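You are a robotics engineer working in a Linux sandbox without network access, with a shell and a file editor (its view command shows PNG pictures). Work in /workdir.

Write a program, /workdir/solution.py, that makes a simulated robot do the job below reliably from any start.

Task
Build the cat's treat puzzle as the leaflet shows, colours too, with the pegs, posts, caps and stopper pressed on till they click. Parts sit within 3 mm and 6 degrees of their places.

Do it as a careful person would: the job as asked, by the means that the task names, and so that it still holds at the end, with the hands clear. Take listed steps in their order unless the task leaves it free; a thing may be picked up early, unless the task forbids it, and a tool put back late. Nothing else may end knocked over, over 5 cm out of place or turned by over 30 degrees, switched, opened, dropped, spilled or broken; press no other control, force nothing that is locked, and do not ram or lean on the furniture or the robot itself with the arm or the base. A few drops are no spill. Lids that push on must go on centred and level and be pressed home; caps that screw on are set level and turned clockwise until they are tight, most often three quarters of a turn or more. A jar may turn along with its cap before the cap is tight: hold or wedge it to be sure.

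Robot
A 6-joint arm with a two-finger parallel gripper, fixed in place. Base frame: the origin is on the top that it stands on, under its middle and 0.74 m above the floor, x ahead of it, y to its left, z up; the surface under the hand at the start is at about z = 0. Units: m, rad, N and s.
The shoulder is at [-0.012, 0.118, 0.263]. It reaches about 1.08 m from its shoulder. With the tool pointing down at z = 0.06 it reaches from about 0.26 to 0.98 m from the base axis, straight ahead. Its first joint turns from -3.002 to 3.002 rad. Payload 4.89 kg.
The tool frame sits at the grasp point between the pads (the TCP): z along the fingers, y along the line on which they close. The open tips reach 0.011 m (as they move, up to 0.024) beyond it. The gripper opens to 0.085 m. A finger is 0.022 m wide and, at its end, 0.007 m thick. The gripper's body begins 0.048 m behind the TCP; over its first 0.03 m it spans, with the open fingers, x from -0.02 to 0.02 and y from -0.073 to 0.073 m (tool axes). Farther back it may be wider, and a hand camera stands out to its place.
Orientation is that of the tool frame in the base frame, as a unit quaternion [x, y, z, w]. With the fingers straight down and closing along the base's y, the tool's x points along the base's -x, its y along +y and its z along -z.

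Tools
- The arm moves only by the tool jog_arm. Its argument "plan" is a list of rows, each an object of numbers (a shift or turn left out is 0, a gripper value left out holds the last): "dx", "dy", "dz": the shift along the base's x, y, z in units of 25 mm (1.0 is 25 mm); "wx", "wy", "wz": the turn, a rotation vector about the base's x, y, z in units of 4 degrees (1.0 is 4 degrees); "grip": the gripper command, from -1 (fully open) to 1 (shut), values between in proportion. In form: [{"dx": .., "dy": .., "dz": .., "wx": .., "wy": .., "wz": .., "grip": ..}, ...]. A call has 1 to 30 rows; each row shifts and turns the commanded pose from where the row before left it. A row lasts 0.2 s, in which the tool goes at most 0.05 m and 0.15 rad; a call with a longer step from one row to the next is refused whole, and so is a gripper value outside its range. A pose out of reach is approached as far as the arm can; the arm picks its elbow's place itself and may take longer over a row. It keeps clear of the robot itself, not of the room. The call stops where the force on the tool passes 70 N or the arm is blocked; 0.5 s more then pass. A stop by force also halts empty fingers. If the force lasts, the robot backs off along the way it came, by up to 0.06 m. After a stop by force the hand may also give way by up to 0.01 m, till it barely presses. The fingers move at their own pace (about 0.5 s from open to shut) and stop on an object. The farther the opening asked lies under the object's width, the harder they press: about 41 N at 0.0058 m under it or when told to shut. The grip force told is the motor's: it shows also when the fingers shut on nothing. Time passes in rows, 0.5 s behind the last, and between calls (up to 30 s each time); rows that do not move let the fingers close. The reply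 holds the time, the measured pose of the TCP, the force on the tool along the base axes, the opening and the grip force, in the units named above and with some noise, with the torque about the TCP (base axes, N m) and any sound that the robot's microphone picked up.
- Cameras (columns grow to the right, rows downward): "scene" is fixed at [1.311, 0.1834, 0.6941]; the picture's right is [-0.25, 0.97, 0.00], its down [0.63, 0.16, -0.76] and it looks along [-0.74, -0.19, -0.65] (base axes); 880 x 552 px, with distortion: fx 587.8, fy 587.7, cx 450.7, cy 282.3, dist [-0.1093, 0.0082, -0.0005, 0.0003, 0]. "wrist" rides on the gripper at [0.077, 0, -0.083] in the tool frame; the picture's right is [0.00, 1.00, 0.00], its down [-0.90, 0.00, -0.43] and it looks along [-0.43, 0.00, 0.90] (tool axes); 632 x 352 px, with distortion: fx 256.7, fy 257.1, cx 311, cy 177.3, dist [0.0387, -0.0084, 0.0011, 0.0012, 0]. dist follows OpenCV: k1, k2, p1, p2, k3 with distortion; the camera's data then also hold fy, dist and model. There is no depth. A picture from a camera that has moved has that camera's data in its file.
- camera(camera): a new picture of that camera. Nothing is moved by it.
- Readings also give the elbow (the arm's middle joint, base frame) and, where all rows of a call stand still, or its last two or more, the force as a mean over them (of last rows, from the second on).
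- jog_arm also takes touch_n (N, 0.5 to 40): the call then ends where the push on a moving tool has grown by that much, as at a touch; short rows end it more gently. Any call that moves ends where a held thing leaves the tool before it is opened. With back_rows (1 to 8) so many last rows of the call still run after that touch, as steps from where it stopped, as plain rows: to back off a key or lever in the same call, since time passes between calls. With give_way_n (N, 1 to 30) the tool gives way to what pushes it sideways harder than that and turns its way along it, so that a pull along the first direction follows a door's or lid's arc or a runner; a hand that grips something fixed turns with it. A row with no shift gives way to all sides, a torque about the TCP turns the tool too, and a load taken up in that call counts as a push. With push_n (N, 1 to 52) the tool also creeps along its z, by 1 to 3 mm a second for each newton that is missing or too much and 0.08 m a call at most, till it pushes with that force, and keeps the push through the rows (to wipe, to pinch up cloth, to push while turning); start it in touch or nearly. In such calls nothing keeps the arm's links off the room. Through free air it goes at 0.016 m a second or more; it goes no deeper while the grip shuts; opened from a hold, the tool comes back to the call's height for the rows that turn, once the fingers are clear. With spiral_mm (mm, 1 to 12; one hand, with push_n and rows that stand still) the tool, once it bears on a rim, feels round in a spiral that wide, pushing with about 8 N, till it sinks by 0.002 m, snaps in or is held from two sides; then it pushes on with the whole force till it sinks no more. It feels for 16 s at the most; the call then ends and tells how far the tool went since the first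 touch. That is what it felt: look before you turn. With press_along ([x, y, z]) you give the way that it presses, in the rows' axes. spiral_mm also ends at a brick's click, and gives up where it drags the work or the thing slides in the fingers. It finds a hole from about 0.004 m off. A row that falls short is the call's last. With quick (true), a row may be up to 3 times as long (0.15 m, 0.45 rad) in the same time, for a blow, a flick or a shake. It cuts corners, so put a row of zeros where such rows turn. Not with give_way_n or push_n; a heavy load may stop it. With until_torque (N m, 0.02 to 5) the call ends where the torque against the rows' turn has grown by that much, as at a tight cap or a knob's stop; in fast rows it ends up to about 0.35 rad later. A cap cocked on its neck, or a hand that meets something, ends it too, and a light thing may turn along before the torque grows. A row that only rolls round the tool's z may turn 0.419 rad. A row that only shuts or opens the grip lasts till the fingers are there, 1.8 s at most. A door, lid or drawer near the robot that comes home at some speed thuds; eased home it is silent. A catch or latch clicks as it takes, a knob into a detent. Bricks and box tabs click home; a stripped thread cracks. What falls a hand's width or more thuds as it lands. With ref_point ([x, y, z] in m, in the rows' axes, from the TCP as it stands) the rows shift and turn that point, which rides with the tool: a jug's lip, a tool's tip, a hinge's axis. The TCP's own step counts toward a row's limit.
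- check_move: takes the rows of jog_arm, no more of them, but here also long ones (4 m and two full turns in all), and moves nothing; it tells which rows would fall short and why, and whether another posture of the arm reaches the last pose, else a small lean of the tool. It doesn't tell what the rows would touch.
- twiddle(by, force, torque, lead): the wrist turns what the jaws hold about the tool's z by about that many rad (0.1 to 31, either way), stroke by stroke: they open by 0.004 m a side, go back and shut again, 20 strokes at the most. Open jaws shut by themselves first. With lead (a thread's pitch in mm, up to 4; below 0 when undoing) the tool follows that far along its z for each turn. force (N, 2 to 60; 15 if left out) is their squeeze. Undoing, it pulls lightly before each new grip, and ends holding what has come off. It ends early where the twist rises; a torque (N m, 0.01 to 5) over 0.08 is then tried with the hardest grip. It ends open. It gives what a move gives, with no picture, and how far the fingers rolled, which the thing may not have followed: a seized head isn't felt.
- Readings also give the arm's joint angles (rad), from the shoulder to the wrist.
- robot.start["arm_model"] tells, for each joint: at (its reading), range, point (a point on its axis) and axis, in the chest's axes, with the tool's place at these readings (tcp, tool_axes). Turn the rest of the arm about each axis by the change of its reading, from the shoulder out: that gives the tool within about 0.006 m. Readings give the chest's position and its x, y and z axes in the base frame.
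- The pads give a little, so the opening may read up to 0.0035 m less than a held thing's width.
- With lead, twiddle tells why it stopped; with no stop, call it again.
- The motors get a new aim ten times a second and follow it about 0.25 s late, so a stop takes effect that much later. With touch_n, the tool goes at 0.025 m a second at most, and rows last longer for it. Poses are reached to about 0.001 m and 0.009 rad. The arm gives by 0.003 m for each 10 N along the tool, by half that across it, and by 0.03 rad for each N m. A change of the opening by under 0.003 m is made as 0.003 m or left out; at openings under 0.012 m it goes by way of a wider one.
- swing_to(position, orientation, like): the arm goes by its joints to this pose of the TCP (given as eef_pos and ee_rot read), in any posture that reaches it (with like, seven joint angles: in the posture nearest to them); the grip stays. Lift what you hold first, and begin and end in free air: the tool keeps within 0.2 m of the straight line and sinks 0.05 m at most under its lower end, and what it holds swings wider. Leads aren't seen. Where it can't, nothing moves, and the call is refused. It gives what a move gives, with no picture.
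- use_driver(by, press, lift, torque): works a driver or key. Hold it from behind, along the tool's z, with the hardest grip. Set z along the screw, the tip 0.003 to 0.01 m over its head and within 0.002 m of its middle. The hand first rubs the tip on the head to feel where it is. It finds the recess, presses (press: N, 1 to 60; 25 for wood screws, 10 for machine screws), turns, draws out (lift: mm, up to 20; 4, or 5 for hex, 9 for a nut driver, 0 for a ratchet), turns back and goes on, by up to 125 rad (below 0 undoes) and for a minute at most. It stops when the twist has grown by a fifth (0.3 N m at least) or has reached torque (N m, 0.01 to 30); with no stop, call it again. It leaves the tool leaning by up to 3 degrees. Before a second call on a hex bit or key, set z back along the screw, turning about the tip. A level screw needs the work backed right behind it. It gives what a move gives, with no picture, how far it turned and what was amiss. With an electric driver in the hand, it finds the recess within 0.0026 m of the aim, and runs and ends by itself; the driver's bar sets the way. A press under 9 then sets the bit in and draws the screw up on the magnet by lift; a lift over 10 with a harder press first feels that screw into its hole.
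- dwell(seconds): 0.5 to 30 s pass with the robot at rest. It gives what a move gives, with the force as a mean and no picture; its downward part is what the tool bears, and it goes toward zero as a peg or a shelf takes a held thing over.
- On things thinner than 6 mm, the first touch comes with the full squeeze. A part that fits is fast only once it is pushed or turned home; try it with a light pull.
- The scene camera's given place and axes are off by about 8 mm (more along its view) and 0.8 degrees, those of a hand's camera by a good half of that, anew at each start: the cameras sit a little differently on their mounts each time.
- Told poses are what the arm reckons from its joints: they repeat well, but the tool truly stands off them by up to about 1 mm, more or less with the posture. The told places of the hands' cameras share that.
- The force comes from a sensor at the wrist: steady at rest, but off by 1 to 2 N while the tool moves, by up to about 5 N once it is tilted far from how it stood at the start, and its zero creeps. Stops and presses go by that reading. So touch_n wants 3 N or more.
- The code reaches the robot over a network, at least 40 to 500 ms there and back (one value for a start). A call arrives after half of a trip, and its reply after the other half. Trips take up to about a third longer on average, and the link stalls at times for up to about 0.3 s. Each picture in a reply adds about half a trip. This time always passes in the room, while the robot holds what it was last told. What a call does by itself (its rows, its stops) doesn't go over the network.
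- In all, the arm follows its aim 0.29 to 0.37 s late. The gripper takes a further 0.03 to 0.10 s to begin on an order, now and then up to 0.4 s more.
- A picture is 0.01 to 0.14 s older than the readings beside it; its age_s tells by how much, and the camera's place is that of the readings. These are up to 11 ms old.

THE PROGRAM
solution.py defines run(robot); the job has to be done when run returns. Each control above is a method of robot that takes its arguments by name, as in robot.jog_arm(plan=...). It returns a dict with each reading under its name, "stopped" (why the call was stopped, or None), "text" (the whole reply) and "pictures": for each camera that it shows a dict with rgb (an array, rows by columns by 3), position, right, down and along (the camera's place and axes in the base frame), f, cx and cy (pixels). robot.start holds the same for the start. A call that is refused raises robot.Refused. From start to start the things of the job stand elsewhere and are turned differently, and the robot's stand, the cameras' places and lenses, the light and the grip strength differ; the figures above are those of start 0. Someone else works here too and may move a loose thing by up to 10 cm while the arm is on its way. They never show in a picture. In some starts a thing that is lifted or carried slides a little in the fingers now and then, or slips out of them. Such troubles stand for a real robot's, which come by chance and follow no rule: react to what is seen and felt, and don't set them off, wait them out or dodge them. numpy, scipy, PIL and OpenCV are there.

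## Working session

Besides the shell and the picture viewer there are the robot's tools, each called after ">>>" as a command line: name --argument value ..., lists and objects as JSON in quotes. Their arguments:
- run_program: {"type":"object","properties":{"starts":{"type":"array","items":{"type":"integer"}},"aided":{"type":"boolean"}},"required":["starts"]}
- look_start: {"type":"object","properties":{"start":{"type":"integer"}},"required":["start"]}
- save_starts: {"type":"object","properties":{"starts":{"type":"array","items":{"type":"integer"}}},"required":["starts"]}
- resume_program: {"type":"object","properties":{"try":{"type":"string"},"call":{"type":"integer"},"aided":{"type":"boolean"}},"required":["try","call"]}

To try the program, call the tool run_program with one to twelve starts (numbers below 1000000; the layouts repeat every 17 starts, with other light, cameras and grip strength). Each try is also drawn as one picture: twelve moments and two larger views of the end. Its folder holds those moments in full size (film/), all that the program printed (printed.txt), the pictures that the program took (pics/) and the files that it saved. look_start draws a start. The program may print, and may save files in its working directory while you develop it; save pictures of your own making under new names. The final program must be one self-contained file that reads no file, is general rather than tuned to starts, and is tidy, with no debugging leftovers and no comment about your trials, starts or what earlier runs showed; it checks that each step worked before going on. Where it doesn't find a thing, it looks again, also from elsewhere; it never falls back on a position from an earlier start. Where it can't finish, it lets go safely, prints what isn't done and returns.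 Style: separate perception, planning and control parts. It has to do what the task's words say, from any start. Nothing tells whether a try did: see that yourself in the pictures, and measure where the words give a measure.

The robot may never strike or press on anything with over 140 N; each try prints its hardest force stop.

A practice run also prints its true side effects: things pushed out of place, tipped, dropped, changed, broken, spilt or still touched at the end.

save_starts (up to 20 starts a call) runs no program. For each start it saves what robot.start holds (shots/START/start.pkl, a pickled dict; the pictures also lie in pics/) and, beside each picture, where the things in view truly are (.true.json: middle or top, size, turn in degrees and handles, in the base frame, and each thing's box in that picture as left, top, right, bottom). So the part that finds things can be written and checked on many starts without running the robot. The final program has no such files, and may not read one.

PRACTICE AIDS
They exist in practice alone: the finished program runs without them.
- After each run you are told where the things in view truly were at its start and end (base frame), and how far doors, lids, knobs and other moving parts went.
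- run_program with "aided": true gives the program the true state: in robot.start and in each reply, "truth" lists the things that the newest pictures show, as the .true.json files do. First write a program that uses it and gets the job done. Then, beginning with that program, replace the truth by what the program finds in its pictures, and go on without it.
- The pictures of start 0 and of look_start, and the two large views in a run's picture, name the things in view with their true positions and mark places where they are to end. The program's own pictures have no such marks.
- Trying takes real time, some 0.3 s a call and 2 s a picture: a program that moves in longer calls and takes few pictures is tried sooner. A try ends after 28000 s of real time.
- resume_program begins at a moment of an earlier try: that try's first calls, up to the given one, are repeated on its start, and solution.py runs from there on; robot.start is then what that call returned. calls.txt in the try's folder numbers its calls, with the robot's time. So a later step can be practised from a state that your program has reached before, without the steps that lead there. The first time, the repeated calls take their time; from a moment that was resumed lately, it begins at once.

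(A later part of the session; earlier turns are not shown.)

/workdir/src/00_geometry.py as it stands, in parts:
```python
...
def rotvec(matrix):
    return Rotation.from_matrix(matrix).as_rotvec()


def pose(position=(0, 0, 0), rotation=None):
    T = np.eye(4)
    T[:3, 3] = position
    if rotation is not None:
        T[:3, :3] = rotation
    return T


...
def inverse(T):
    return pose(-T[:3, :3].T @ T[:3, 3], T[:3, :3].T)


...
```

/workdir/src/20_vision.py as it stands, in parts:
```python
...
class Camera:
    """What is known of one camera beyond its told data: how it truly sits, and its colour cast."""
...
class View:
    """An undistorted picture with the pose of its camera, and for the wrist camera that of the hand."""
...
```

```bash
cd /workdir; cat src/40_motion.py dev/lib.py dev/explib.py dev/t_scene.py
```

```text
# ======================================================================================
# Planning: the arm, clearances and paths
# ======================================================================================

DOWN = np.diag([-1.0, 1.0, -1.0])                   # fingers down, closing along the base's y
WIDE = 0.085
CAMERA_PLACE = np.array([0.077, 0.0, -0.083])       # the wrist camera in the tool frame
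CAMERA_AXES = rot(Y * -25.4 * DEG) @ np.c_[Y, -X, Z]
ROW_SHIFT, ROW_TURN = 0.045, 0.14


class Arm:
    """Closed-form kinematics of the arm in its elbow-up posture, and its links as balls."""

    def __init__(self, model, chest):
        points, axes = np.array(model["point"]) + chest, np.array(model["axis"])
        self.shoulder = points[0]
        lateral = axes[1]
        in_plane = points - np.outer((points - self.shoulder) @ lateral, lateral)
        self.upper = np.linalg.norm(in_plane[3] - in_plane[1])
        self.fore = np.linalg.norm(in_plane[4] - in_plane[3])
        self.offset = (points[6] - self.shoulder) @ lateral
        self.wrist = (points[6] - points[5]) @ -axes[5]
        self.hand = (np.array(model["tcp"]) + chest - points[5]) @ axes[6]
        self.range = np.array(model["range"])[[0, 1, 3, 4, 5, 6]] + (0.13, -0.13)

    def solve(self, poses):
        """For each tool pose: whether it is in reach, the joint angles, and the links' balls (x, y, z, radius)."""
        poses = np.asarray(poses)
        x, z = poses[:, :3, 0], poses[:, :3, 2]
        hub = poses[:, :3, 3] - self.hand * z - self.shoulder
        radius = np.hypot(hub[:, 0], hub[:, 1])
        pan = np.arctan2(hub[:, 1], hub[:, 0]) - np.arcsin(np.minimum(self.offset / radius, 1))
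        out = np.c_[np.cos(pan), np.sin(pan), 0 * pan]
        side = np.cross(Z, out)
        link = unit(np.cross(z, side))
        knee = hub - self.wrist * link
        reach, height = (knee * out).sum(axis=1), knee[:, 2]
        cosine = (reach ** 2 + height ** 2 - self.upper ** 2 - self.fore ** 2) / (2 * self.upper * self.fore)
        elbow = np.arccos(np.clip(cosine, -1, 1))
        lift = np.arctan2(reach, height) - np.arctan2(self.fore * np.sin(elbow), self.upper + self.fore * np.cos(elbow))
        pitch = lift + elbow - np.arctan2(-link[:, 2], (link * out).sum(axis=1))
        swivel = np.arccos(np.clip((z * side).sum(axis=1), -1, 1))
        roll = np.arctan2(-(x * np.cross(z, link)).sum(axis=1), -(x * link).sum(axis=1))
        joints = np.c_[pan, lift, elbow, pitch, swivel, roll]
        fine = ((joints > self.range[:, 0]) & (joints < self.range[:, 1])).all(axis=1)
        fine &= (radius > self.offset + 0.03) & (np.abs(np.cos(swivel)) < 0.94)
        bend = self.upper * (np.sin(lift)[:, None] * out + np.cos(lift)[:, None] * Z)
        links = [(0.138 * side, 0.138 * side + bend, 0.058, 12), (bend + 0.007 * side, knee - 0.127 * side, 0.05, 10),
                 (knee - 0.16 * side, knee, 0.046, 5), (knee - 0.025 * link, hub, 0.046, 4),
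                 (hub - 0.025 * z, hub + 0.08 * z, 0.046, 4)]
        balls = [np.c_[self.shoulder + a + t * (b - a), np.full(len(poses), r)]
                 for a, b, r, count in links for t in np.linspace(0, 1, count)]
        return fine, joints, np.stack(balls, axis=1)


@functools.lru_cache(maxsize=None)
def hand_cloud(opening):
    """Points on the hand's edges and faces in the tool frame."""
    points = []
    for low, high in hand_boxes(opening):
        counts = np.ceil((high - low) / (0.008 if high[2] > 0 else 0.016)).astype(int) + 1
        index = np.indices(counts).reshape(3, -1).T
        points.append((low + index / (counts - 1) * (high - low))[((index == 0) | (index == counts - 1)).any(axis=1)])
    return np.concatenate(points)


STAND = [((-0.14, -0.235, 0), (0.15, 0.145, 0.105)), ((-0.125, -0.205, 0), (-0.055, -0.135, 1.0)),
         ((-0.005, -0.065, 0), (0.125, 0.065, 0.33))]


class Room:
    """The things on the table as obstacles to the arm."""

    def __init__(self, arm, things):
        self.arm = arm
        self.parts = [t for t in things if isinstance(t.shape, PartShape)]
        self.slabs = [t for t in things if isinstance(t.shape, SlabShape)]
        self.tall = [t for t in self.slabs if t.shape is LEAFLET]

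    def arm_room(self, poses):
        """Least gap between the links and what stands tall, or the hand and the arm; -1 out of reach."""
        fine, _, balls = self.arm.solve(poses)
        room = (balls[..., 2] - balls[..., 3] - 0.07).min(axis=1)
        for thing in self.tall:
            room = np.minimum(room, (thing.distance(balls[..., :3]) - balls[..., 3]).min(axis=1))
        for low, high in STAND:
            room = np.minimum(room, (box_distance(balls[:, 22:, :3], np.array(low), np.array(high)) - balls[:, 22:, 3]).min(axis=1))
        lens = (np.asarray(poses) @ np.r_[CAMERA_PLACE - 0.016 * Z, 1])[:, None, :3]
        outer = np.concatenate([balls[:, 27:], np.concatenate([lens, np.full((len(lens), 1, 1), 0.025)], axis=2)], axis=1)
        for inner, rest in ((balls[:, :12], outer), (balls[:, 12:22], outer[:, -2:])):
            between = np.linalg.norm(inner[:, :, None, :3] - rest[:, None, :, :3], axis=3)
            room = np.minimum(room, (between - inner[:, :, None, 3] - rest[:, None, :, 3]).min(axis=(1, 2)) + 0.01)
        return np.where(fine, room, -1.0)

    def hand_room(self, tool, opening, enough=0.03):
        """Least gaps between the hand and the parts, and between the hand and what they rest on or beside."""
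        points = apply(tool, hand_cloud(round(opening, 3)))
        low = points[:, 2].min()
        ground = min([low, enough] + [t.distance(points).min() for t in (self.slabs if low < 0.025 + enough else self.tall)])
        if np.hypot(*tool[:2, 3]) < 0.5:
            ground = min([ground] + [box_distance(points, np.array(a), np.array(b)).min() - 0.005 for a, b in STAND])
        boxes, room = hand_boxes(opening)[:, :, None], enough
        for part in self.parts if low < 0.125 + enough else ():
            if box_distance(to_local(tool, part.centre), boxes[:, 0], boxes[:, 1]).min() < part.shape.radius + room:
                skin = apply(inverse(tool) @ part.pose, part.shape.skin)
                room = min(room, box_distance(skin, boxes[:, 0], boxes[:, 1]).min())
        return room, ground

    def load_room(self, load, enough=0.03):
        """Least gap between a carried part and everything else."""
        points = apply(load.pose, load.shape.skin)
        near = [t for t in self.parts if np.linalg.norm(t.centre - load.centre) < t.shape.radius + load.shape.radius + enough]
        return min([points[:, 2].min(), enough] + [t.distance(points).min() for t in self.slabs + near])

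    def free_room(self, tool, opening, load=None):
        """Least gap around the hand and its load (a Thing given in the tool frame)."""
        room = min(self.hand_room(tool, opening))
        return min(room, self.load_room(Thing(load.shape, tool @ load.pose))) if load else room


def lean_and_yaw(R):
    """Splits a tool orientation into its lean from pointing down (a rotation vector) and its yaw."""
    lean = swing(-Z, R[:, 2])
    return rotvec(lean), yaw_of(lean.T @ R @ DOWN)


def tool_rotation(yaw, lean=(0, 0, 0)):
    return rot(lean) @ rot(Z * yaw) @ DOWN


def glide(start, goal, laps=0, pivot=None):
    """Poses from start to goal, a row apart, straight or round a pivot; the yaw may go the long way round."""
    (lean0, yaw0), (lean1, yaw1) = lean_and_yaw(start[:3, :3]), lean_and_yaw(goal[:3, :3])
    turn = wrap(yaw1 - yaw0) + 2 * np.pi * laps
    t = np.linspace(0, 1, 241)[:, None]
    places = start[:3, 3] + t * (goal[:3, 3] - start[:3, 3])
    if pivot is not None:
        a, b = (np.log(complex(*(T[:2, 3] - pivot[:2]))) for T in (start, goal))
        arc = np.exp(a + t[:, 0] * (b - a))
        places[:, :2] = np.c_[arc.real, arc.imag] + pivot[:2]
    turns = Rotation.from_rotvec(lean0 + t * (lean1 - lean0)) * Rotation.from_rotvec((yaw0 + t * turn) * Z)
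    effort = np.maximum(np.linalg.norm(np.diff(places, axis=0), axis=1) / ROW_SHIFT,
                        (turns[1:] * turns[:-1].inv()).magnitude() / ROW_TURN)
    count = int(np.ceil(effort.max() * len(effort) * 0.999))
    picks = np.round(np.arange(1, count + 1) * 240 / max(count, 1)).astype(int)
    return [pose(places[k], turns[k].as_matrix() @ DOWN) for k in picks]


def plan_path(room, start, goal, opening, load=None, margin=0.018):
    """Legs (lists of poses) of a clear way from start to goal, as low and direct as possible; None if there is none."""
    ends = np.array([start, goal])
    arm_ends, hand_ends = room.arm_room(ends), [room.free_room(T, opening, load) for T in ends]
    if arm_ends[1] < 0 or hand_ends[1] < 0:
        return None

    def is_clear(leg, first):
        poses = np.array([first] + leg)
        near = 2 * np.linalg.norm(poses[:, None, :3, 3] - ends[:, :3, 3], axis=2) / 5
        turned = np.array([[gap(T, end)[1] for end in ends] for T in poses]) * 0.03
        arm_need = np.minimum(0.012, (arm_ends - 0.003 + (near + turned) / 8).min(axis=1))
        hand_need = np.minimum(margin, (np.array(hand_ends) - 0.002 + (near + turned) / 2).min(axis=1))
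        return (np.abs(np.diff(room.arm.solve(poses)[1], axis=0)).max(initial=0) < 0.6
                and (room.arm_room(poses) >= arm_need)[1:].all()
                and all(room.free_room(T, opening, load) >= need for T, need in zip(leg, hand_need[1:])))

    roll = room.arm.solve(ends)[1][:, [0, 5]] @ (1, -1)
    laps = round((roll[1] - roll[0] - wrap(lean_and_yaw(goal[:3, :3])[1] - lean_and_yaw(start[:3, :3])[1])) / (2 * np.pi))
    top = max(start[2, 3], goal[2, 3])
    for height in [None, top] + [h for h in np.arange(0.09, 0.48, 0.03) if h > top + 0.01]:
        a, b = (T if height is None else shifted(T, Z * (height - T[2, 3])) for T in ends)
        rise, fall = glide(start, a), glide(b, goal)
        if is_clear(rise, start) and is_clear(fall, b):
            for pivot in (None, room.arm.shoulder):
                cross = glide(a, b, laps, pivot)
                if is_clear(cross, a):
                    return [leg for leg in (rise, cross, fall) if leg]
    return None


def travel(arm, start, goals):
    """A rough count of the rows from a pose to each of several."""
    joints = arm.solve(np.array([start, *goals]))[1]
    shift = np.linalg.norm(np.array(goals)[:, :3, 3] - start[:3, 3], axis=1)
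    return np.maximum(shift / ROW_SHIFT, np.abs(joints[1:, 3:] - joints[0, 3:]).max(axis=1) / ROW_TURN)


def view_poses(room, start, eye, points, yaws=None):
    """Tool poses that put the wrist camera at or over a place and show the points beside the fingers, best first."""
    options, target = [], points.mean(axis=0)
    if yaws is None:
        yaws = lean_and_yaw(start[:3, :3])[1] + np.arange(12) * 30 * DEG
    for rise, yaw, slack in itertools.product((0, 0.025, 0.05, 0.08, 0.12), yaws, (0.0, 0.2, 0.55)):
        place, R = eye + rise * Z, tool_rotation(yaw)
        aim, sight = R @ CAMERA_AXES @ unit((0, -0.17, 1)), target - place
        error = rotvec(swing(aim, sight))
        R = rot(unit(error) * max(np.linalg.norm(error) - slack, 0)) @ R
        seen = (points - place) @ R @ CAMERA_AXES
        u, v = (seen[:, :2] / np.maximum(seen[:, 2:], 1e-3)).T
        shown = (np.abs(u) < 1.05) & (v > -0.6) & (v < np.where(np.abs(u) < 0.27, 0.55, 0.09))
        options.append((pose(place - R @ CAMERA_PLACE, R), 12 * rise + 6 * (1 - shown.mean()) + angle_between(R[:, 2], -Z)))
    poses = np.array([T for T, _ in options])
    cost = np.array([c for _, c in options]) + 0.04 * travel(room.arm, start, poses)
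    cost[room.arm_room(poses) < 0.015] = np.inf
    for k in np.argsort(cost):
        if np.isfinite(cost[k]) and room.free_room(poses[k], WIDE) > 0.018:
            yield poses[k]

import glob,pickle,json,sys,time,os
for _f in sorted(glob.glob('/workdir/src/*.py')): exec(compile(open(_f).read(),_f,'exec'))
np.set_printoptions(suppress=True,linewidth=160,precision=2)
def draw(view,things,k=1,others=()):
    im=cv2.resize(view.rgb[:,:,::-1],None,fx=k,fy=k,interpolation=cv2.INTER_CUBIC)
    for t in things:
        P,uv,n,w=projected_edges(view,t.shape,t.pose)
        if not len(P): continue
        ok=view.unhidden(P,[o for o in others if o is not t])
        for q,ww in zip(uv[ok],w[ok]): cv2.circle(im,(int((q[0]+.5)*k),int((q[1]+.5)*k)),0 if k<2 else 1,(255,0,255) if ww==1 else (255,255,0),-1)
    return im
def grid(ims,cols,out='/workdir/dev/z.png'):
    h=max(i.shape[0] for i in ims);w=max(i.shape[1] for i in ims)
    ims=[np.pad(i,((0,h-i.shape[0]),(0,w-i.shape[1]),(0,0))) for i in ims]
    while len(ims)%cols: ims.append(np.zeros_like(ims[0]))
    cv2.imwrite(out,np.vstack([np.hstack(ims[i:i+cols]) for i in range(0,len(ims),cols)]))
def label(im,s):
    im=np.ascontiguousarray(im);cv2.putText(im,str(s),(3,13),0,0.45,(0,0,0),3);cv2.putText(im,str(s),(3,13),0,0.45,(255,255,255),1);return im
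def truth(s): return json.load(open(f'/workdir/shots/{s%17}/pics/000_scene.true.json'))['things']
import numpy as np, pickle, time
from scipy.spatial.transform import Rotation as Rot
def down(yaw, tilt=0):
    return Rot.from_euler('z',yaw,degrees=True)*Rot.from_euler('y',tilt,degrees=True)*Rot.from_quat([0,1,0,0])
class Ex:
    def __init__(s,robot,B,yaw):
        s.robot=robot;s.r=robot.start;s.log=[];s.B=np.r_[B,0];s.yaw=yaw
        if 'eef_pos' not in s.r: s.r=robot.dwell(seconds=0.5)
    def at(s,x,y,z): return s.B+Rot.from_euler('z',s.yaw,degrees=True).apply([x,y,z])
    def show(s,tag):
        r=s.r; ex={k:v for k,v in r.items() if k not in ('text','clock','eef_pos','ee_rot','ft_force','ft_torque','width','finger_force','joint angles','elbow','chest position','chest axes','truth','pictures',"joints allow a turn about the tool's z of") and v is not None}
        print(tag,r['clock'],r['eef_pos'],r['ft_force'],r['width'],r['finger_force'],ex)
    def move(s,p,R=None,step=0.048,still=0,v=False,**k):
        r=s.r; d=np.array(p)-r['eef_pos']; w=np.zeros(3) if R is None else (R*Rot.from_quat(r['ee_rot']).inv()).as_rotvec()
        n=int(max(1,np.ceil(np.linalg.norm(d)/step),np.ceil(np.linalg.norm(w)/0.145)))
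        row=dict(zip(['dx','dy','dz','wx','wy','wz'],map(float,list(d/n/0.025)+list(np.degrees(w)/n/4))))
        s.r=s.robot.jog_arm(plan=[row]*n+[{'dx':0}]*still,**k)
        if v or s.r['stopped'] or np.linalg.norm(np.array(p)-s.r['eef_pos'])>0.004: s.show('move %s'%np.round(p,4))
        return s.r
    def grip(s,w):
        s.r=s.robot.jog_arm(plan=[{'grip':float(1-2*w/0.085)}]);s.show('grip %g'%w)
    def pic(s,c='wrist',tag=''):
        r=s.robot.camera(camera=c); s.log.append(dict(tag=tag,cam=c,pic=r['pictures'][c],r={k:v for k,v in s.r.items() if k!='pictures'}))
    def look(s,x,y,z,yaw,tilt,dist,tag=''):
        R=down(s.yaw+yaw,tilt); cam=s.at(x,y,z)-dist*R.apply([-0.43,0,0.903])
        s.move(cam-R.apply([0.077,0,-0.083]),R,still=1); s.pic(tag=tag)
    def save(s): pickle.dump(s.log,open('log.pkl','wb'))
def tip(w): return (24-57.15+np.sqrt(57.15**2-(w*500-6)**2))*1e-3
def pick(e,xy,ztip,yaw,w,opening,safe=0.2):
    p=np.r_[xy,safe]; e.move(np.r_[e.r['eef_pos'][:2],max(safe,e.r['eef_pos'][2])]); e.move(p,down(yaw)); e.grip(opening)
    z=ztip+tip(w); e.move(np.r_[xy,z+0.03],down(yaw),still=1); e.move(np.r_[xy,z],down(yaw),step=0.01,touch_n=6,v=True); e.grip(0)
    e.move(np.r_[xy,z+0.02],step=0.005,v=True); e.move(p,still=1,v=True); e.pic(tag='held')
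def display(e,tag):
    sc=e.robot.start['pictures']['scene'] if 'scene' in e.robot.start['pictures'] else e.robot.camera(camera='scene')['pictures']['scene']
    p0=np.array(e.r['eef_pos']);R0=Rot.from_quat(e.r['ee_rot'])
    R=Rot.from_matrix(np.c_[sc['right'],np.cross(sc['down'],sc['right']),sc['down']])
    c=sc['position']+0.22*sc['along']-0.03*sc['down']
    e.move([0.65,-0.1,0.4],down(0))
    e.move(c,R,still=1); e.pic('scene',tag)
    R=R*Rot.from_euler('z',-90,degrees=True)
    e.move(c,R,still=1); e.pic('scene',tag)
    e.move(c,Rot.from_rotvec(sc['right']*-0.7)*R,still=1); e.pic('scene',tag)
    e.move([0.65,-0.1,0.4],down(0)); e.move(p0,R0)
def place(e,xy,ztip,yaw,w,opening,push=30,safe=0.2,above=0.02):
    z=ztip+tip(w); e.move(np.r_[xy,safe],down(yaw)); e.move(np.r_[xy,z+above],down(yaw),still=1); e.move(np.r_[xy,z+above],down(yaw),still=1,v=True); e.pic(tag='above')
    print('goal z',round(z,4))
    e.move(np.r_[xy,z-0.004],step=0.002,touch_n=4,v=True)
    if push:
      for f in (10,20,push):
        e.r=e.robot.jog_arm(plan=[{'dx':0}]*8,push_n=f); e.show('push %d'%f)
    e.grip(opening); e.move(np.r_[xy,safe],still=1,v=True); e.pic(tag='after')
import time;t0=time.time()
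exec(open('/workdir/dev/lib.py').read());print('load',time.time()-t0)
ims=[]
for s in sorted(map(int,os.listdir('shots'))):
    d=pickle.load(open(f'shots/{s}/start.pkl','rb'));v=View(d['pictures']['scene'],Camera());t0=time.time()
    B=find_slab(BOARD,[v],(0.35,0),0.8,np.arange(0,360,5)*DEG);b=truth(s)[0]
    Lf=find_slab(LEAFLET,[v],B[0].pose[:2,3],0.5,np.arange(0,360,5)*DEG)
    l=inverse(B[0].pose)@Lf[0].pose
    alt=lambda F:max([f.score for f in F if gap(f.pose,F[0].pose)[0]>.03 or gap(f.pose,F[0].pose)[1]>.3]+[0])
    print(s,'%.2f/%.2f'%(B[0].score,alt(B)),((B[0].centre-b['centre'])*1e3).round(),round(wrap(yaw_of(B[0].pose)-b['yaw']*DEG)/DEG,1),'leaf %.2f/%.2f'%(Lf[0].score,alt(Lf)),(l[:3,3]*1e3).round(),round(yaw_of(l)/DEG),'%.1fs'%(time.time()-t0))
    a,c=np.meshgrid(np.arange(-65,65,.6),np.arange(45,-45,-.6));P=np.stack([a+PLAN_CENTRE[0],c+PLAN_CENTRE[1],0*a+3],-1)*MM
    ims.append(label(sample(v.rgb,v.project(apply(Lf[0].pose@LEAFLET.frame,P)),cv2.INTER_CUBIC)[:,:,::-1],s))
grid(ims,7)
```

View /workdir/start0/pics/000_scene.png

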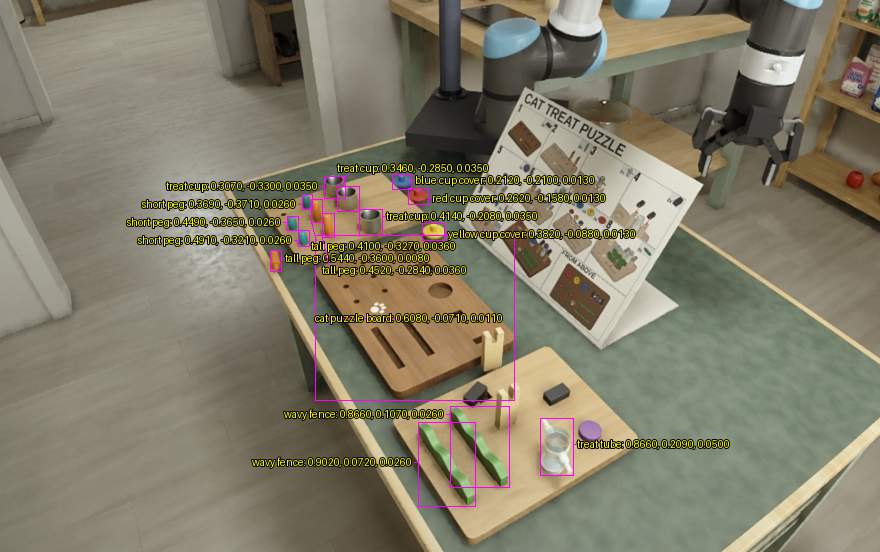

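```bash
cd /workdir; cat dev/a.py; cat dev/tr.py dev/pr.sh dev/mont.py; python -c "
import json
d=json.load(open('shots/0/pics/000_scene.true.json'))
print(d.keys())
for t in d['things']: print(t)
"; python -c "
import pickle
d=pickle.load(open('/workdir/shots/0/start.pkl','rb'))
for k,v in d.items():
    if k!='pictures': print(k,':',str(v)[:700])
print({c:{k:(v if k!='rgb' else v.shape) for k,v in p.items()} for c,p in d['pictures'].items()})
"
```

```text
exec(open('/workdir/dev/lib.py').read())
for s in (0,5,12,16):
    d=pickle.load(open(f'shots/{s}/start.pkl','rb'));arm=Arm(d['arm_model'],np.array(d['chest position']))
    T=pose(d['eef_pos'],Rotation.from_quat(d['ee_rot']).as_matrix())
    print(np.array([arm.upper,arm.fore,arm.offset,arm.wrist,arm.hand])*1e3,arm.solve([T])[1],d['joint angles'])
L=pickle.load(open('runs/004_start0/log.pkl','rb'));cam=Camera()
MT=pose(CAMERA_PLACE,CAMERA_AXES)
vs=[View(l['pictures']['wrist'],cam) for l in L]
for v in vs: v.tool=v.told@inverse(MT);v.opening=.085
print(np.c_[vs[0].told[:3,:3],CAMERA_AXES])
B=calibrate(cam,[vs[i] for i in (0,1,2,3,9,10)],flat_pose(.608,-.071,0,45*DEG));print(B.score,cam.mount[:3,3]*1e3,B.pose[:3,3]*1e3)
leaf=Thing(LEAFLET,B.pose@flat_pose(.035,.214,.004,1*DEG));room=Room(arm,[leaf])
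for i,v in enumerate(vs):
    p=glide(vs[max(i-1,0)].tool,v.tool) or [v.tool]
    print(i,arm.solve([v.tool])[1],'arm',(room.arm_room(p).min()*1e3).round(),'hand',round(min(room.free_room(T,.085) for T in p)*1e3))
grid([label(draw(vs[i],[leaf,B]),i) for i in (0,2,4,5,8,9,10,11)],4)
cv2.imwrite('dev/z.png',cv2.resize(cv2.imread('dev/z.png'),None,fx=.7,fy=.7,interpolation=cv2.INTER_AREA))
import json,numpy as np,sys
for s in sys.argv[1:]:
    T={}
    for c in ('scene',):
        t=json.load(open(f'shots/{s}/pics/000_{c}.true.json'))['things']
    b=[x for x in t if 'board' in x['name']][0]
    a=np.radians(b['yaw']);R=np.array([[np.cos(a),np.sin(a)],[-np.sin(a),np.cos(a)]])
    print('==',s,b['centre'],b['yaw'],b['size'],len(t))
    o=[]
    for x in t:
        if x is b: continue
        p=R@(np.array(x['centre'][:2])-b['centre'][:2])
        if x['tilt']>1 or abs(x['foot_top_z'][0]-(0.006 if ('peg' in x['name'] or 'fence' in x['name']) else 0.018))>0.002:
            o.append(f"{x['name']}({p[0]*1e3:.0f},{p[1]*1e3:.0f},{x['centre'][2]*1e3:.0f} t{x['tilt']})")
    print('  ',' '.join(o))
sed -E "s/\{'stopped': \"stopped in row ([0-9]+): the force on the tool changed.*/STOP \1/; s/'mean force': //" $1/printed.txt
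import sys,cv2,numpy as np
out,cols,sc=sys.argv[1],int(sys.argv[2]),float(sys.argv[3])
ims=[]
for f in sys.argv[4:]:
    im=cv2.resize(cv2.imread(f),None,fx=sc,fy=sc,interpolation=cv2.INTER_CUBIC if sc>1 else cv2.INTER_AREA)
    cv2.putText(im,f.split('/')[-1][:-4],(5,15),0,0.5,(0,0,255),1); ims.append(im)
h=max(i.shape[0] for i in ims);w=max(i.shape[1] for i in ims)
ims=[np.pad(i,((0,h-i.shape[0]),(0,w-i.shape[1]),(0,0))) for i in ims]
while len(ims)%cols: ims.append(np.zeros_like(ims[0]))
cv2.imwrite(out,np.vstack([np.hstack(ims[i:i+cols]) for i in range(0,len(ims),cols)]))
dict_keys(['time_s', 'things'])
{'name': 'cat puzzle board', 'centre': [0.608, -0.071, 0.011], 'size': [0.34, 0.22, 0.022], 'yaw': 45.0, 'tilt': 0, 'foot_top_z': [0.0, 0.022], 'box': [315, 235, 514, 400]}
{'name': 'treat cup', 'centre': [0.307, -0.33, 0.035], 'size': [0.042, 0.042, 0.034], 'yaw': 46.0, 'tilt': 0, 'foot_top_z': [0.018, 0.052], 'box': [324, 176, 345, 198]}
{'name': 'red cup cover', 'centre': [0.262, -0.158, 0.013], 'size': [0.044, 0.044, 0.026], 'yaw': 115.0, 'tilt': 0, 'foot_top_z': [0.0, 0.026], 'box': [408, 188, 428, 204]}
{'name': 'treat cup', 'centre': [0.346, -0.285, 0.035], 'size': [0.042, 0.042, 0.034], 'yaw': 145.0, 'tilt': 0, 'foot_top_z': [0.018, 0.052], 'box': [337, 186, 359, 211]}
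{'name': 'yellow cup cover', 'centre': [0.382, -0.088, 0.013], 'size': [0.044, 0.044, 0.026], 'yaw': -140.0, 'tilt': 0, 'foot_top_z': [0.0, 0.026], 'box': [422, 223, 444, 240]}
{'name': 'treat cup', 'centre': [0.414, -0.208, 0.035], 'size': [0.042, 0.042, 0.034], 'yaw': -72.0, 'tilt': 0, 'foot_top_z': [0.018, 0.052], 'box': [359, 209, 382, 235]}
{'name': 'blue cup cover', 'centre': [0.212, -0.21, 0.013], 'size': [0.044, 0.044, 0.026], 'yaw': -176.0, 'tilt': 0, 'foot_top_z': [0.0, 0.026], 'box': [392, 174, 411, 189]}
{'name': 'wavy fence', 'centre': [0.902, 0.072, 0.026], 'size': [0.128, 0.012, 0.04], 'yaw': 45.0, 'tilt': 0, 'foot_top_z': [0.006, 0.046], 'box': [418, 422, 475, 506]}
{'name': 'wavy fence', 'centre': [0.866, 0.107, 0.026], 'size': [0.128, 0.012, 0.04], 'yaw': 45.0, 'tilt': 0, 'foot_top_z': [0.006, 0.046], 'box': [450, 406, 509, 487]}
{'name': 'treat tube', 'centre': [0.866, 0.209, 0.05], 'size': [0.082, 0.032, 0.064], 'yaw': 31.0, 'tilt': 0, 'foot_top_z': [0.018, 0.082], 'box': [540, 418, 573, 475]}
{'name': 'tall peg', 'centre': [0.544, -0.36, 0.008], 'size': [0.018, 0.018, 0.06], 'yaw': -70.0, 'tilt': 93, 'foot_top_z': [-0.004, 0.021], 'box': [270, 250, 281, 271]}
{'name': 'short peg', 'centre': [0.369, -0.371, 0.026], 'size': [0.018, 0.018, 0.04], 'yaw': 46.0, 'tilt': 0, 'foot_top_z': [0.006, 0.046], 'box': [302, 194, 312, 209]}
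{'name': 'tall peg', 'centre': [0.41, -0.327, 0.036], 'size': [0.018, 0.018, 0.06], 'yaw': 46.0, 'tilt': 0, 'foot_top_z': [0.006, 0.066], 'box': [311, 199, 322, 222]}
{'name': 'short peg', 'centre': [0.449, -0.365, 0.026], 'size': [0.018, 0.018, 0.04], 'yaw': 46.0, 'tilt': 0, 'foot_top_z': [0.006, 0.046], 'box': [287, 216, 298, 230]}
{'name': 'tall peg', 'centre': [0.452, -0.284, 0.036], 'size': [0.018, 0.018, 0.06], 'yaw': 46.0, 'tilt': 0, 'foot_top_z': [0.006, 0.066], 'box': [322, 213, 334, 237]}
{'name': 'short peg', 'centre': [0.491, -0.321, 0.026], 'size': [0.018, 0.018, 0.04], 'yaw': 46.0, 'tilt': 0, 'foot_top_z': [0.006, 0.046], 'box': [298, 230, 309, 246]}
stopped : None
text : clock: 0.0
eef_pos: [0.4783, 0.4129, 0.2721]
ee_rot: [0.0, 1.0, 0.0, 0.0]
ft_force: [0.0, 0.0, 0.0]
ft_torque: [0.0, 0.0, 0.0]
width: 0.0851
finger_force: 0.1
joint angles: [0.548, 0.271, 0.0, 1.716, 1.986, 1.571, 0.548]
elbow: [0.1531, 0.0651, 0.6731]
chest position: [0.0, -0.0001, 0.263]
chest axes: [[1.0, 0.0002, 0.0], [-0.0002, 1.0, 0.0], [0.0, 0.0, 1.0]]
clock : 0.0
eef_pos : [0.4783, 0.4129, 0.2721]
ee_rot : [0.0, 1.0, 0.0, 0.0]
ft_force : [0.0, 0.0, 0.0]
ft_torque : [0.0, 0.0, 0.0]
width : 0.0851
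finger_force : 0.1
joint angles : [0.548, 0.271, 0.0, 1.716, 1.986, 1.571, 0.548]
elbow : [0.1531, 0.0651, 0.6731]
chest position : [0.0, -0.0001, 0.263]
chest axes : [[1.0, 0.0002, 0.0], [-0.0002, 1.0, 0.0], [0.0, 0.0, 1.0]]
arm_model : {'at': [0.54856, 0.27088, 0.0, 1.71566, 1.98618, 1.57062, 0.54838], 'range': [[-2.96706, 2.96706], [-1.65806, 1.95477], [0.0, 0.0], [0.03491, 2.86234], [-1.15192, 4.76475], [-2.96706, 2.96706], [-3.05433, 3.05433]], 'point': [[0.06, 0.0, 0.0], [-0.012, 0.1177, 0.0], [-0.012, 0.1177, 0.0], [0.1534, 0.0653, 0.4095], [0.4594, 0.2523, 0.2512], [0.3931, 0.3606, 0.2512], [0.4784, 0.4128, 0.1512]], 'axis': [[0.0, 0.0, 1.0], [-0.5215, 0.8533, 0.0], [0.0, 0.0, 0.0], [-0.5215, 0.8533, 0.0], [0.5215, -0.8533, 0.0], [-0.8533, -0.5215, 0.0003], [-0.0004, 0.0, -1.0]], 'slides': [False, False, False, False, False, False, False], 'tcp': [0.4784, 0.4128, 0.0092], 'tool_axes': [[-1.0, -0.0002, 0.0004], [-0.00
{'scene': {'position': array([1.311 , 0.1834, 0.6941]), 'right': array([-0.2508,  0.968 ,  0.    ]), 'down': array([ 0.6264,  0.1623, -0.7625]), 'along': array([-0.7381, -0.1912, -0.647 ]), 'f': 587.8, 'cx': 450.7, 'cy': 282.3, 'fy': 587.7, 'dist': array([-0.1093,  0.0082, -0.0005,  0.0003,  0.    ]), 'model': 'radial', 'age_s': 0.024, 'rgb': (552, 880, 3)}, 'wrist': {'position': array([0.401 , 0.4128, 0.3545]), 'right': array([-0.0022,  1.    , -0.002 ]), 'down': array([0.9031, 0.0029, 0.4295]), 'along': array([ 4.295e-01, -8.000e-04, -9.031e-01]), 'f': 256.7, 'cx': 311.0, 'cy': 177.3, 'fy': 257.1, 'dist': array([ 0.0387, -0.0084,  0.0011,  0.0012,  0.    ]), 'model': 'radial', 'age_s': 0.045, 'rgb': (352, 632, 3)}}
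```

```bash
cd /workdir; df -h /workdir | tail -1; cat > dev/a.py <<'E'
exec(open('/workdir/dev/lib.py').read())
for s in list(range(20))+[26,27,30,32,33,34,51]:
    d=pickle.load(open(f'shots/{s}/start.pkl','rb'));arm=Arm(d['arm_model'],np.array(d['chest position']))
    T=pose(d['eef_pos'],Rotation.from_quat(d['ee_rot']).as_matrix());v=View(d['pictures']['wrist'],Camera())
    M=inverse(T)@v.told
    b=json.load(open(f'/workdir/shots/{s}/pics/000_scene.true.json'))['things'][0]
    print(s,arm.shoulder,T[:3,3],(M[:3,3]*1e3).round(1),(rotvec(M[:3,:3]@CAMERA_AXES.T)/DEG).round(1),round(v.K[0,0]),v.width,b['centre'],b['yaw'],d['pictures']['scene']['position'].round(2))
E
python dev/a.py
```

```text
/dev/vda        252G  1.7G   80G   3% /
0 [ 0.06 -0.    0.26] [0.48 0.41 0.27] [ 77.3  -0.1 -82.4] [ 0.1 -0.  -0.1] 257 632 [0.608, -0.071, 0.011] 45.0 [1.31 0.18 0.69]
1 [0.06 0.   0.26] [ 0.03 -0.56  0.28] [ 77.4   0.2 -82.3] [ 0.1 -0.1 -0. ] 257 632 [0.375, -0.434, 0.011] 2.0 [ 1.12 -0.8   1.2 ]
2 [0.06 0.   0.26] [ 0.62 -0.16  0.33] [ 76.4   0.1 -82.3] [-0.1 -0.2 -0. ] 257 632 [0.492, -0.438, 0.011] 2.0 [-0.17 -0.81  0.71]
3 [0.06 0.   0.26] [ 0.54 -0.27  0.26] [ 77.1   0.4 -82.4] [ 0.  -0.1  0.1] 257 632 [0.492, -0.448, 0.011] 1.0 [-0.26 -0.88  0.67]
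4 [0.06 0.   0.26] [0.56 0.22 0.3 ] [ 76.7   0.5 -82.2] [-0.1 -0.   0. ] 257 632 [0.583, -0.031, 0.011] 49.0 [1.24 0.24 0.81]
5 [ 0.06 -0.    0.26] [ 0.45 -0.14  0.27] [ 76.8   0.1 -82.2] [ 0.  -0.   0.1] 257 632 [0.502, -0.423, 0.011] 86.0 [0.9  0.17 0.76]
6 [0.06 0.   0.26] [ 0.04 -0.55  0.32] [ 76.8  -0.  -82.5] [-0.1 -0.1 -0.1] 257 632 [0.49, -0.502, 0.011] -3.0 [ 1.47 -0.94  0.82]
7 [0.06 0.   0.26] [ 0.17 -0.43  0.33] [ 76.7  -0.4 -82.2] [ 0.1 -0.1  0. ] 257 632 [0.419, -0.466, 0.011] 1.0 [ 0.98 -0.92  0.76]
8 [0.06 0.   0.26] [ 0.32 -0.42  0.28] [ 77.    0.4 -82.4] [-0.1 -0.1  0. ] 257 632 [0.435, -0.477, 0.011] 0.0 [-0.06 -0.75  0.94]
9 [0.06 0.   0.26] [ 0.48 -0.06  0.28] [ 76.9   0.5 -82.1] [-0.   0.  -0.1] 257 632 [0.482, -0.387, 0.011] 0.0 [ 0.99 -0.88  0.72]
10 [ 0.06 -0.    0.26] [0.56 0.03 0.24] [ 76.9  -0.4 -82.7] [-0.1 -0.   0. ] 257 632 [0.671, -0.013, 0.011] 44.0 [ 0.56 -0.76  0.83]
11 [0.06 0.   0.26] [ 0.47 -0.05  0.25] [ 76.9  -0.5 -82.6] [ 0.  -0.1 -0.1] 257 632 [0.483, -0.488, 0.011] 0.0 [ 1.37 -0.82  1.03]
12 [0.06 0.   0.26] [ 0.53 -0.16  0.35] [ 76.9   0.1 -82.5] [ 0.  -0.1  0. ] 257 632 [0.46, -0.429, 0.011] 88.0 [ 0.91 -1.13  0.72]
13 [ 0.06 -0.    0.26] [ 0.1  -0.45  0.32] [ 76.9  -0.4 -82.1] [ 0.  -0.2 -0.1] 257 632 [0.479, -0.499, 0.011] -3.0 [ 0.9  -0.86  0.92]
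14 [0.06 0.   0.26] [ 0.5  -0.17  0.34] [ 77.4   0.2 -82.5] [-0.1 -0.1 -0. ] 257 632 [0.608, -0.071, 0.011] 45.0 [ 0.55 -0.86  0.64]
15 [0.06 0.   0.26] [ 0.43 -0.46  0.35] [ 76.6  -0.1 -82.4] [ 0.1 -0.   0. ] 257 632 [0.608, -0.071, 0.011] 45.0 [1.4  0.1  0.62]
16 [ 0.06 -0.    0.26] [ 0.37 -0.25  0.26] [ 77.2  -0.3 -82.5] [-0.  -0.1 -0. ] 257 632 [0.476, -0.485, 0.011] -172.0 [ 0.01 -0.92  0.91]
17 [ 0.06 -0.    0.26] [0.62 0.05 0.27] [ 76.9   0.4 -82.5] [ 0.  -0.1 -0. ] 257 632 [0.608, -0.071, 0.011] 45.0 [ 1.34 -0.06  0.78]
18 [0.06 0.   0.26] [0.61 0.25 0.35] [ 76.5   0.  -82.3] [-0.  -0.1  0. ] 257 632 [0.375, -0.434, 0.011] 2.0 [-0.24 -0.82  0.92]
19 [0.06 0.   0.26] [ 0.09 -0.62  0.33] [ 77.3   0.2 -82.3] [-0.1 -0.1  0.1] 257 632 [0.492, -0.438, 0.011] 2.0 [ 0.97 -0.9   0.9 ]
26 [0.06 0.   0.26] [0.53 0.06 0.28] [ 76.4  -0.2 -82.2] [ 0.1 -0.1 -0.1] 257 632 [0.482, -0.387, 0.011] 0.0 [ 1.   -0.72  0.86]
27 [0.06 0.   0.26] [ 0.47 -0.32  0.35] [ 76.8   0.4 -82.4] [ 0.  -0.1 -0. ] 257 632 [0.671, -0.013, 0.011] 44.0 [1.28 0.04 0.97]
30 [0.06 0.   0.26] [ 0.09 -0.42  0.34] [ 77.   -0.4 -82.5] [-0. -0.  0.] 257 632 [0.479, -0.499, 0.011] -3.0 [ 1.34 -1.05  0.96]
32 [ 0.06 -0.    0.26] [ 0.45 -0.26  0.25] [ 77.2  -0.3 -82. ] [-0.1 -0.1 -0.1] 257 632 [0.608, -0.071, 0.011] 45.0 [1.34 0.28 0.61]
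33 [0.06 0.   0.26] [ 0.45 -0.25  0.25] [ 77.   -0.5 -82.2] [-0.1 -0.1  0.1] 257 632 [0.476, -0.485, 0.011] -172.0 [ 1.22 -0.9   0.64]
34 [0.06 0.   0.26] [0.59 0.01 0.26] [ 77.1   0.2 -82.6] [ 0. -0. -0.] 257 632 [0.608, -0.071, 0.011] 45.0 [1.33 0.31 0.63]
51 [0.06 0.   0.26] [0.53 0.23 0.27] [ 76.9   0.2 -81.9] [-0.1 -0.  -0.2] 257 632 [0.608, -0.071, 0.011] 45.0 [ 0.59 -1.01  1.03]
```

```bash
cd /workdir; python dev/mont.py dev/z.png 4 0.45 $(for s in 1 2 3 4 5 6 7 8 9 10 11 12 13 14 15 16; do echo shots/$s/pics/000_scene.png; done)
```

```text
(no output)
```

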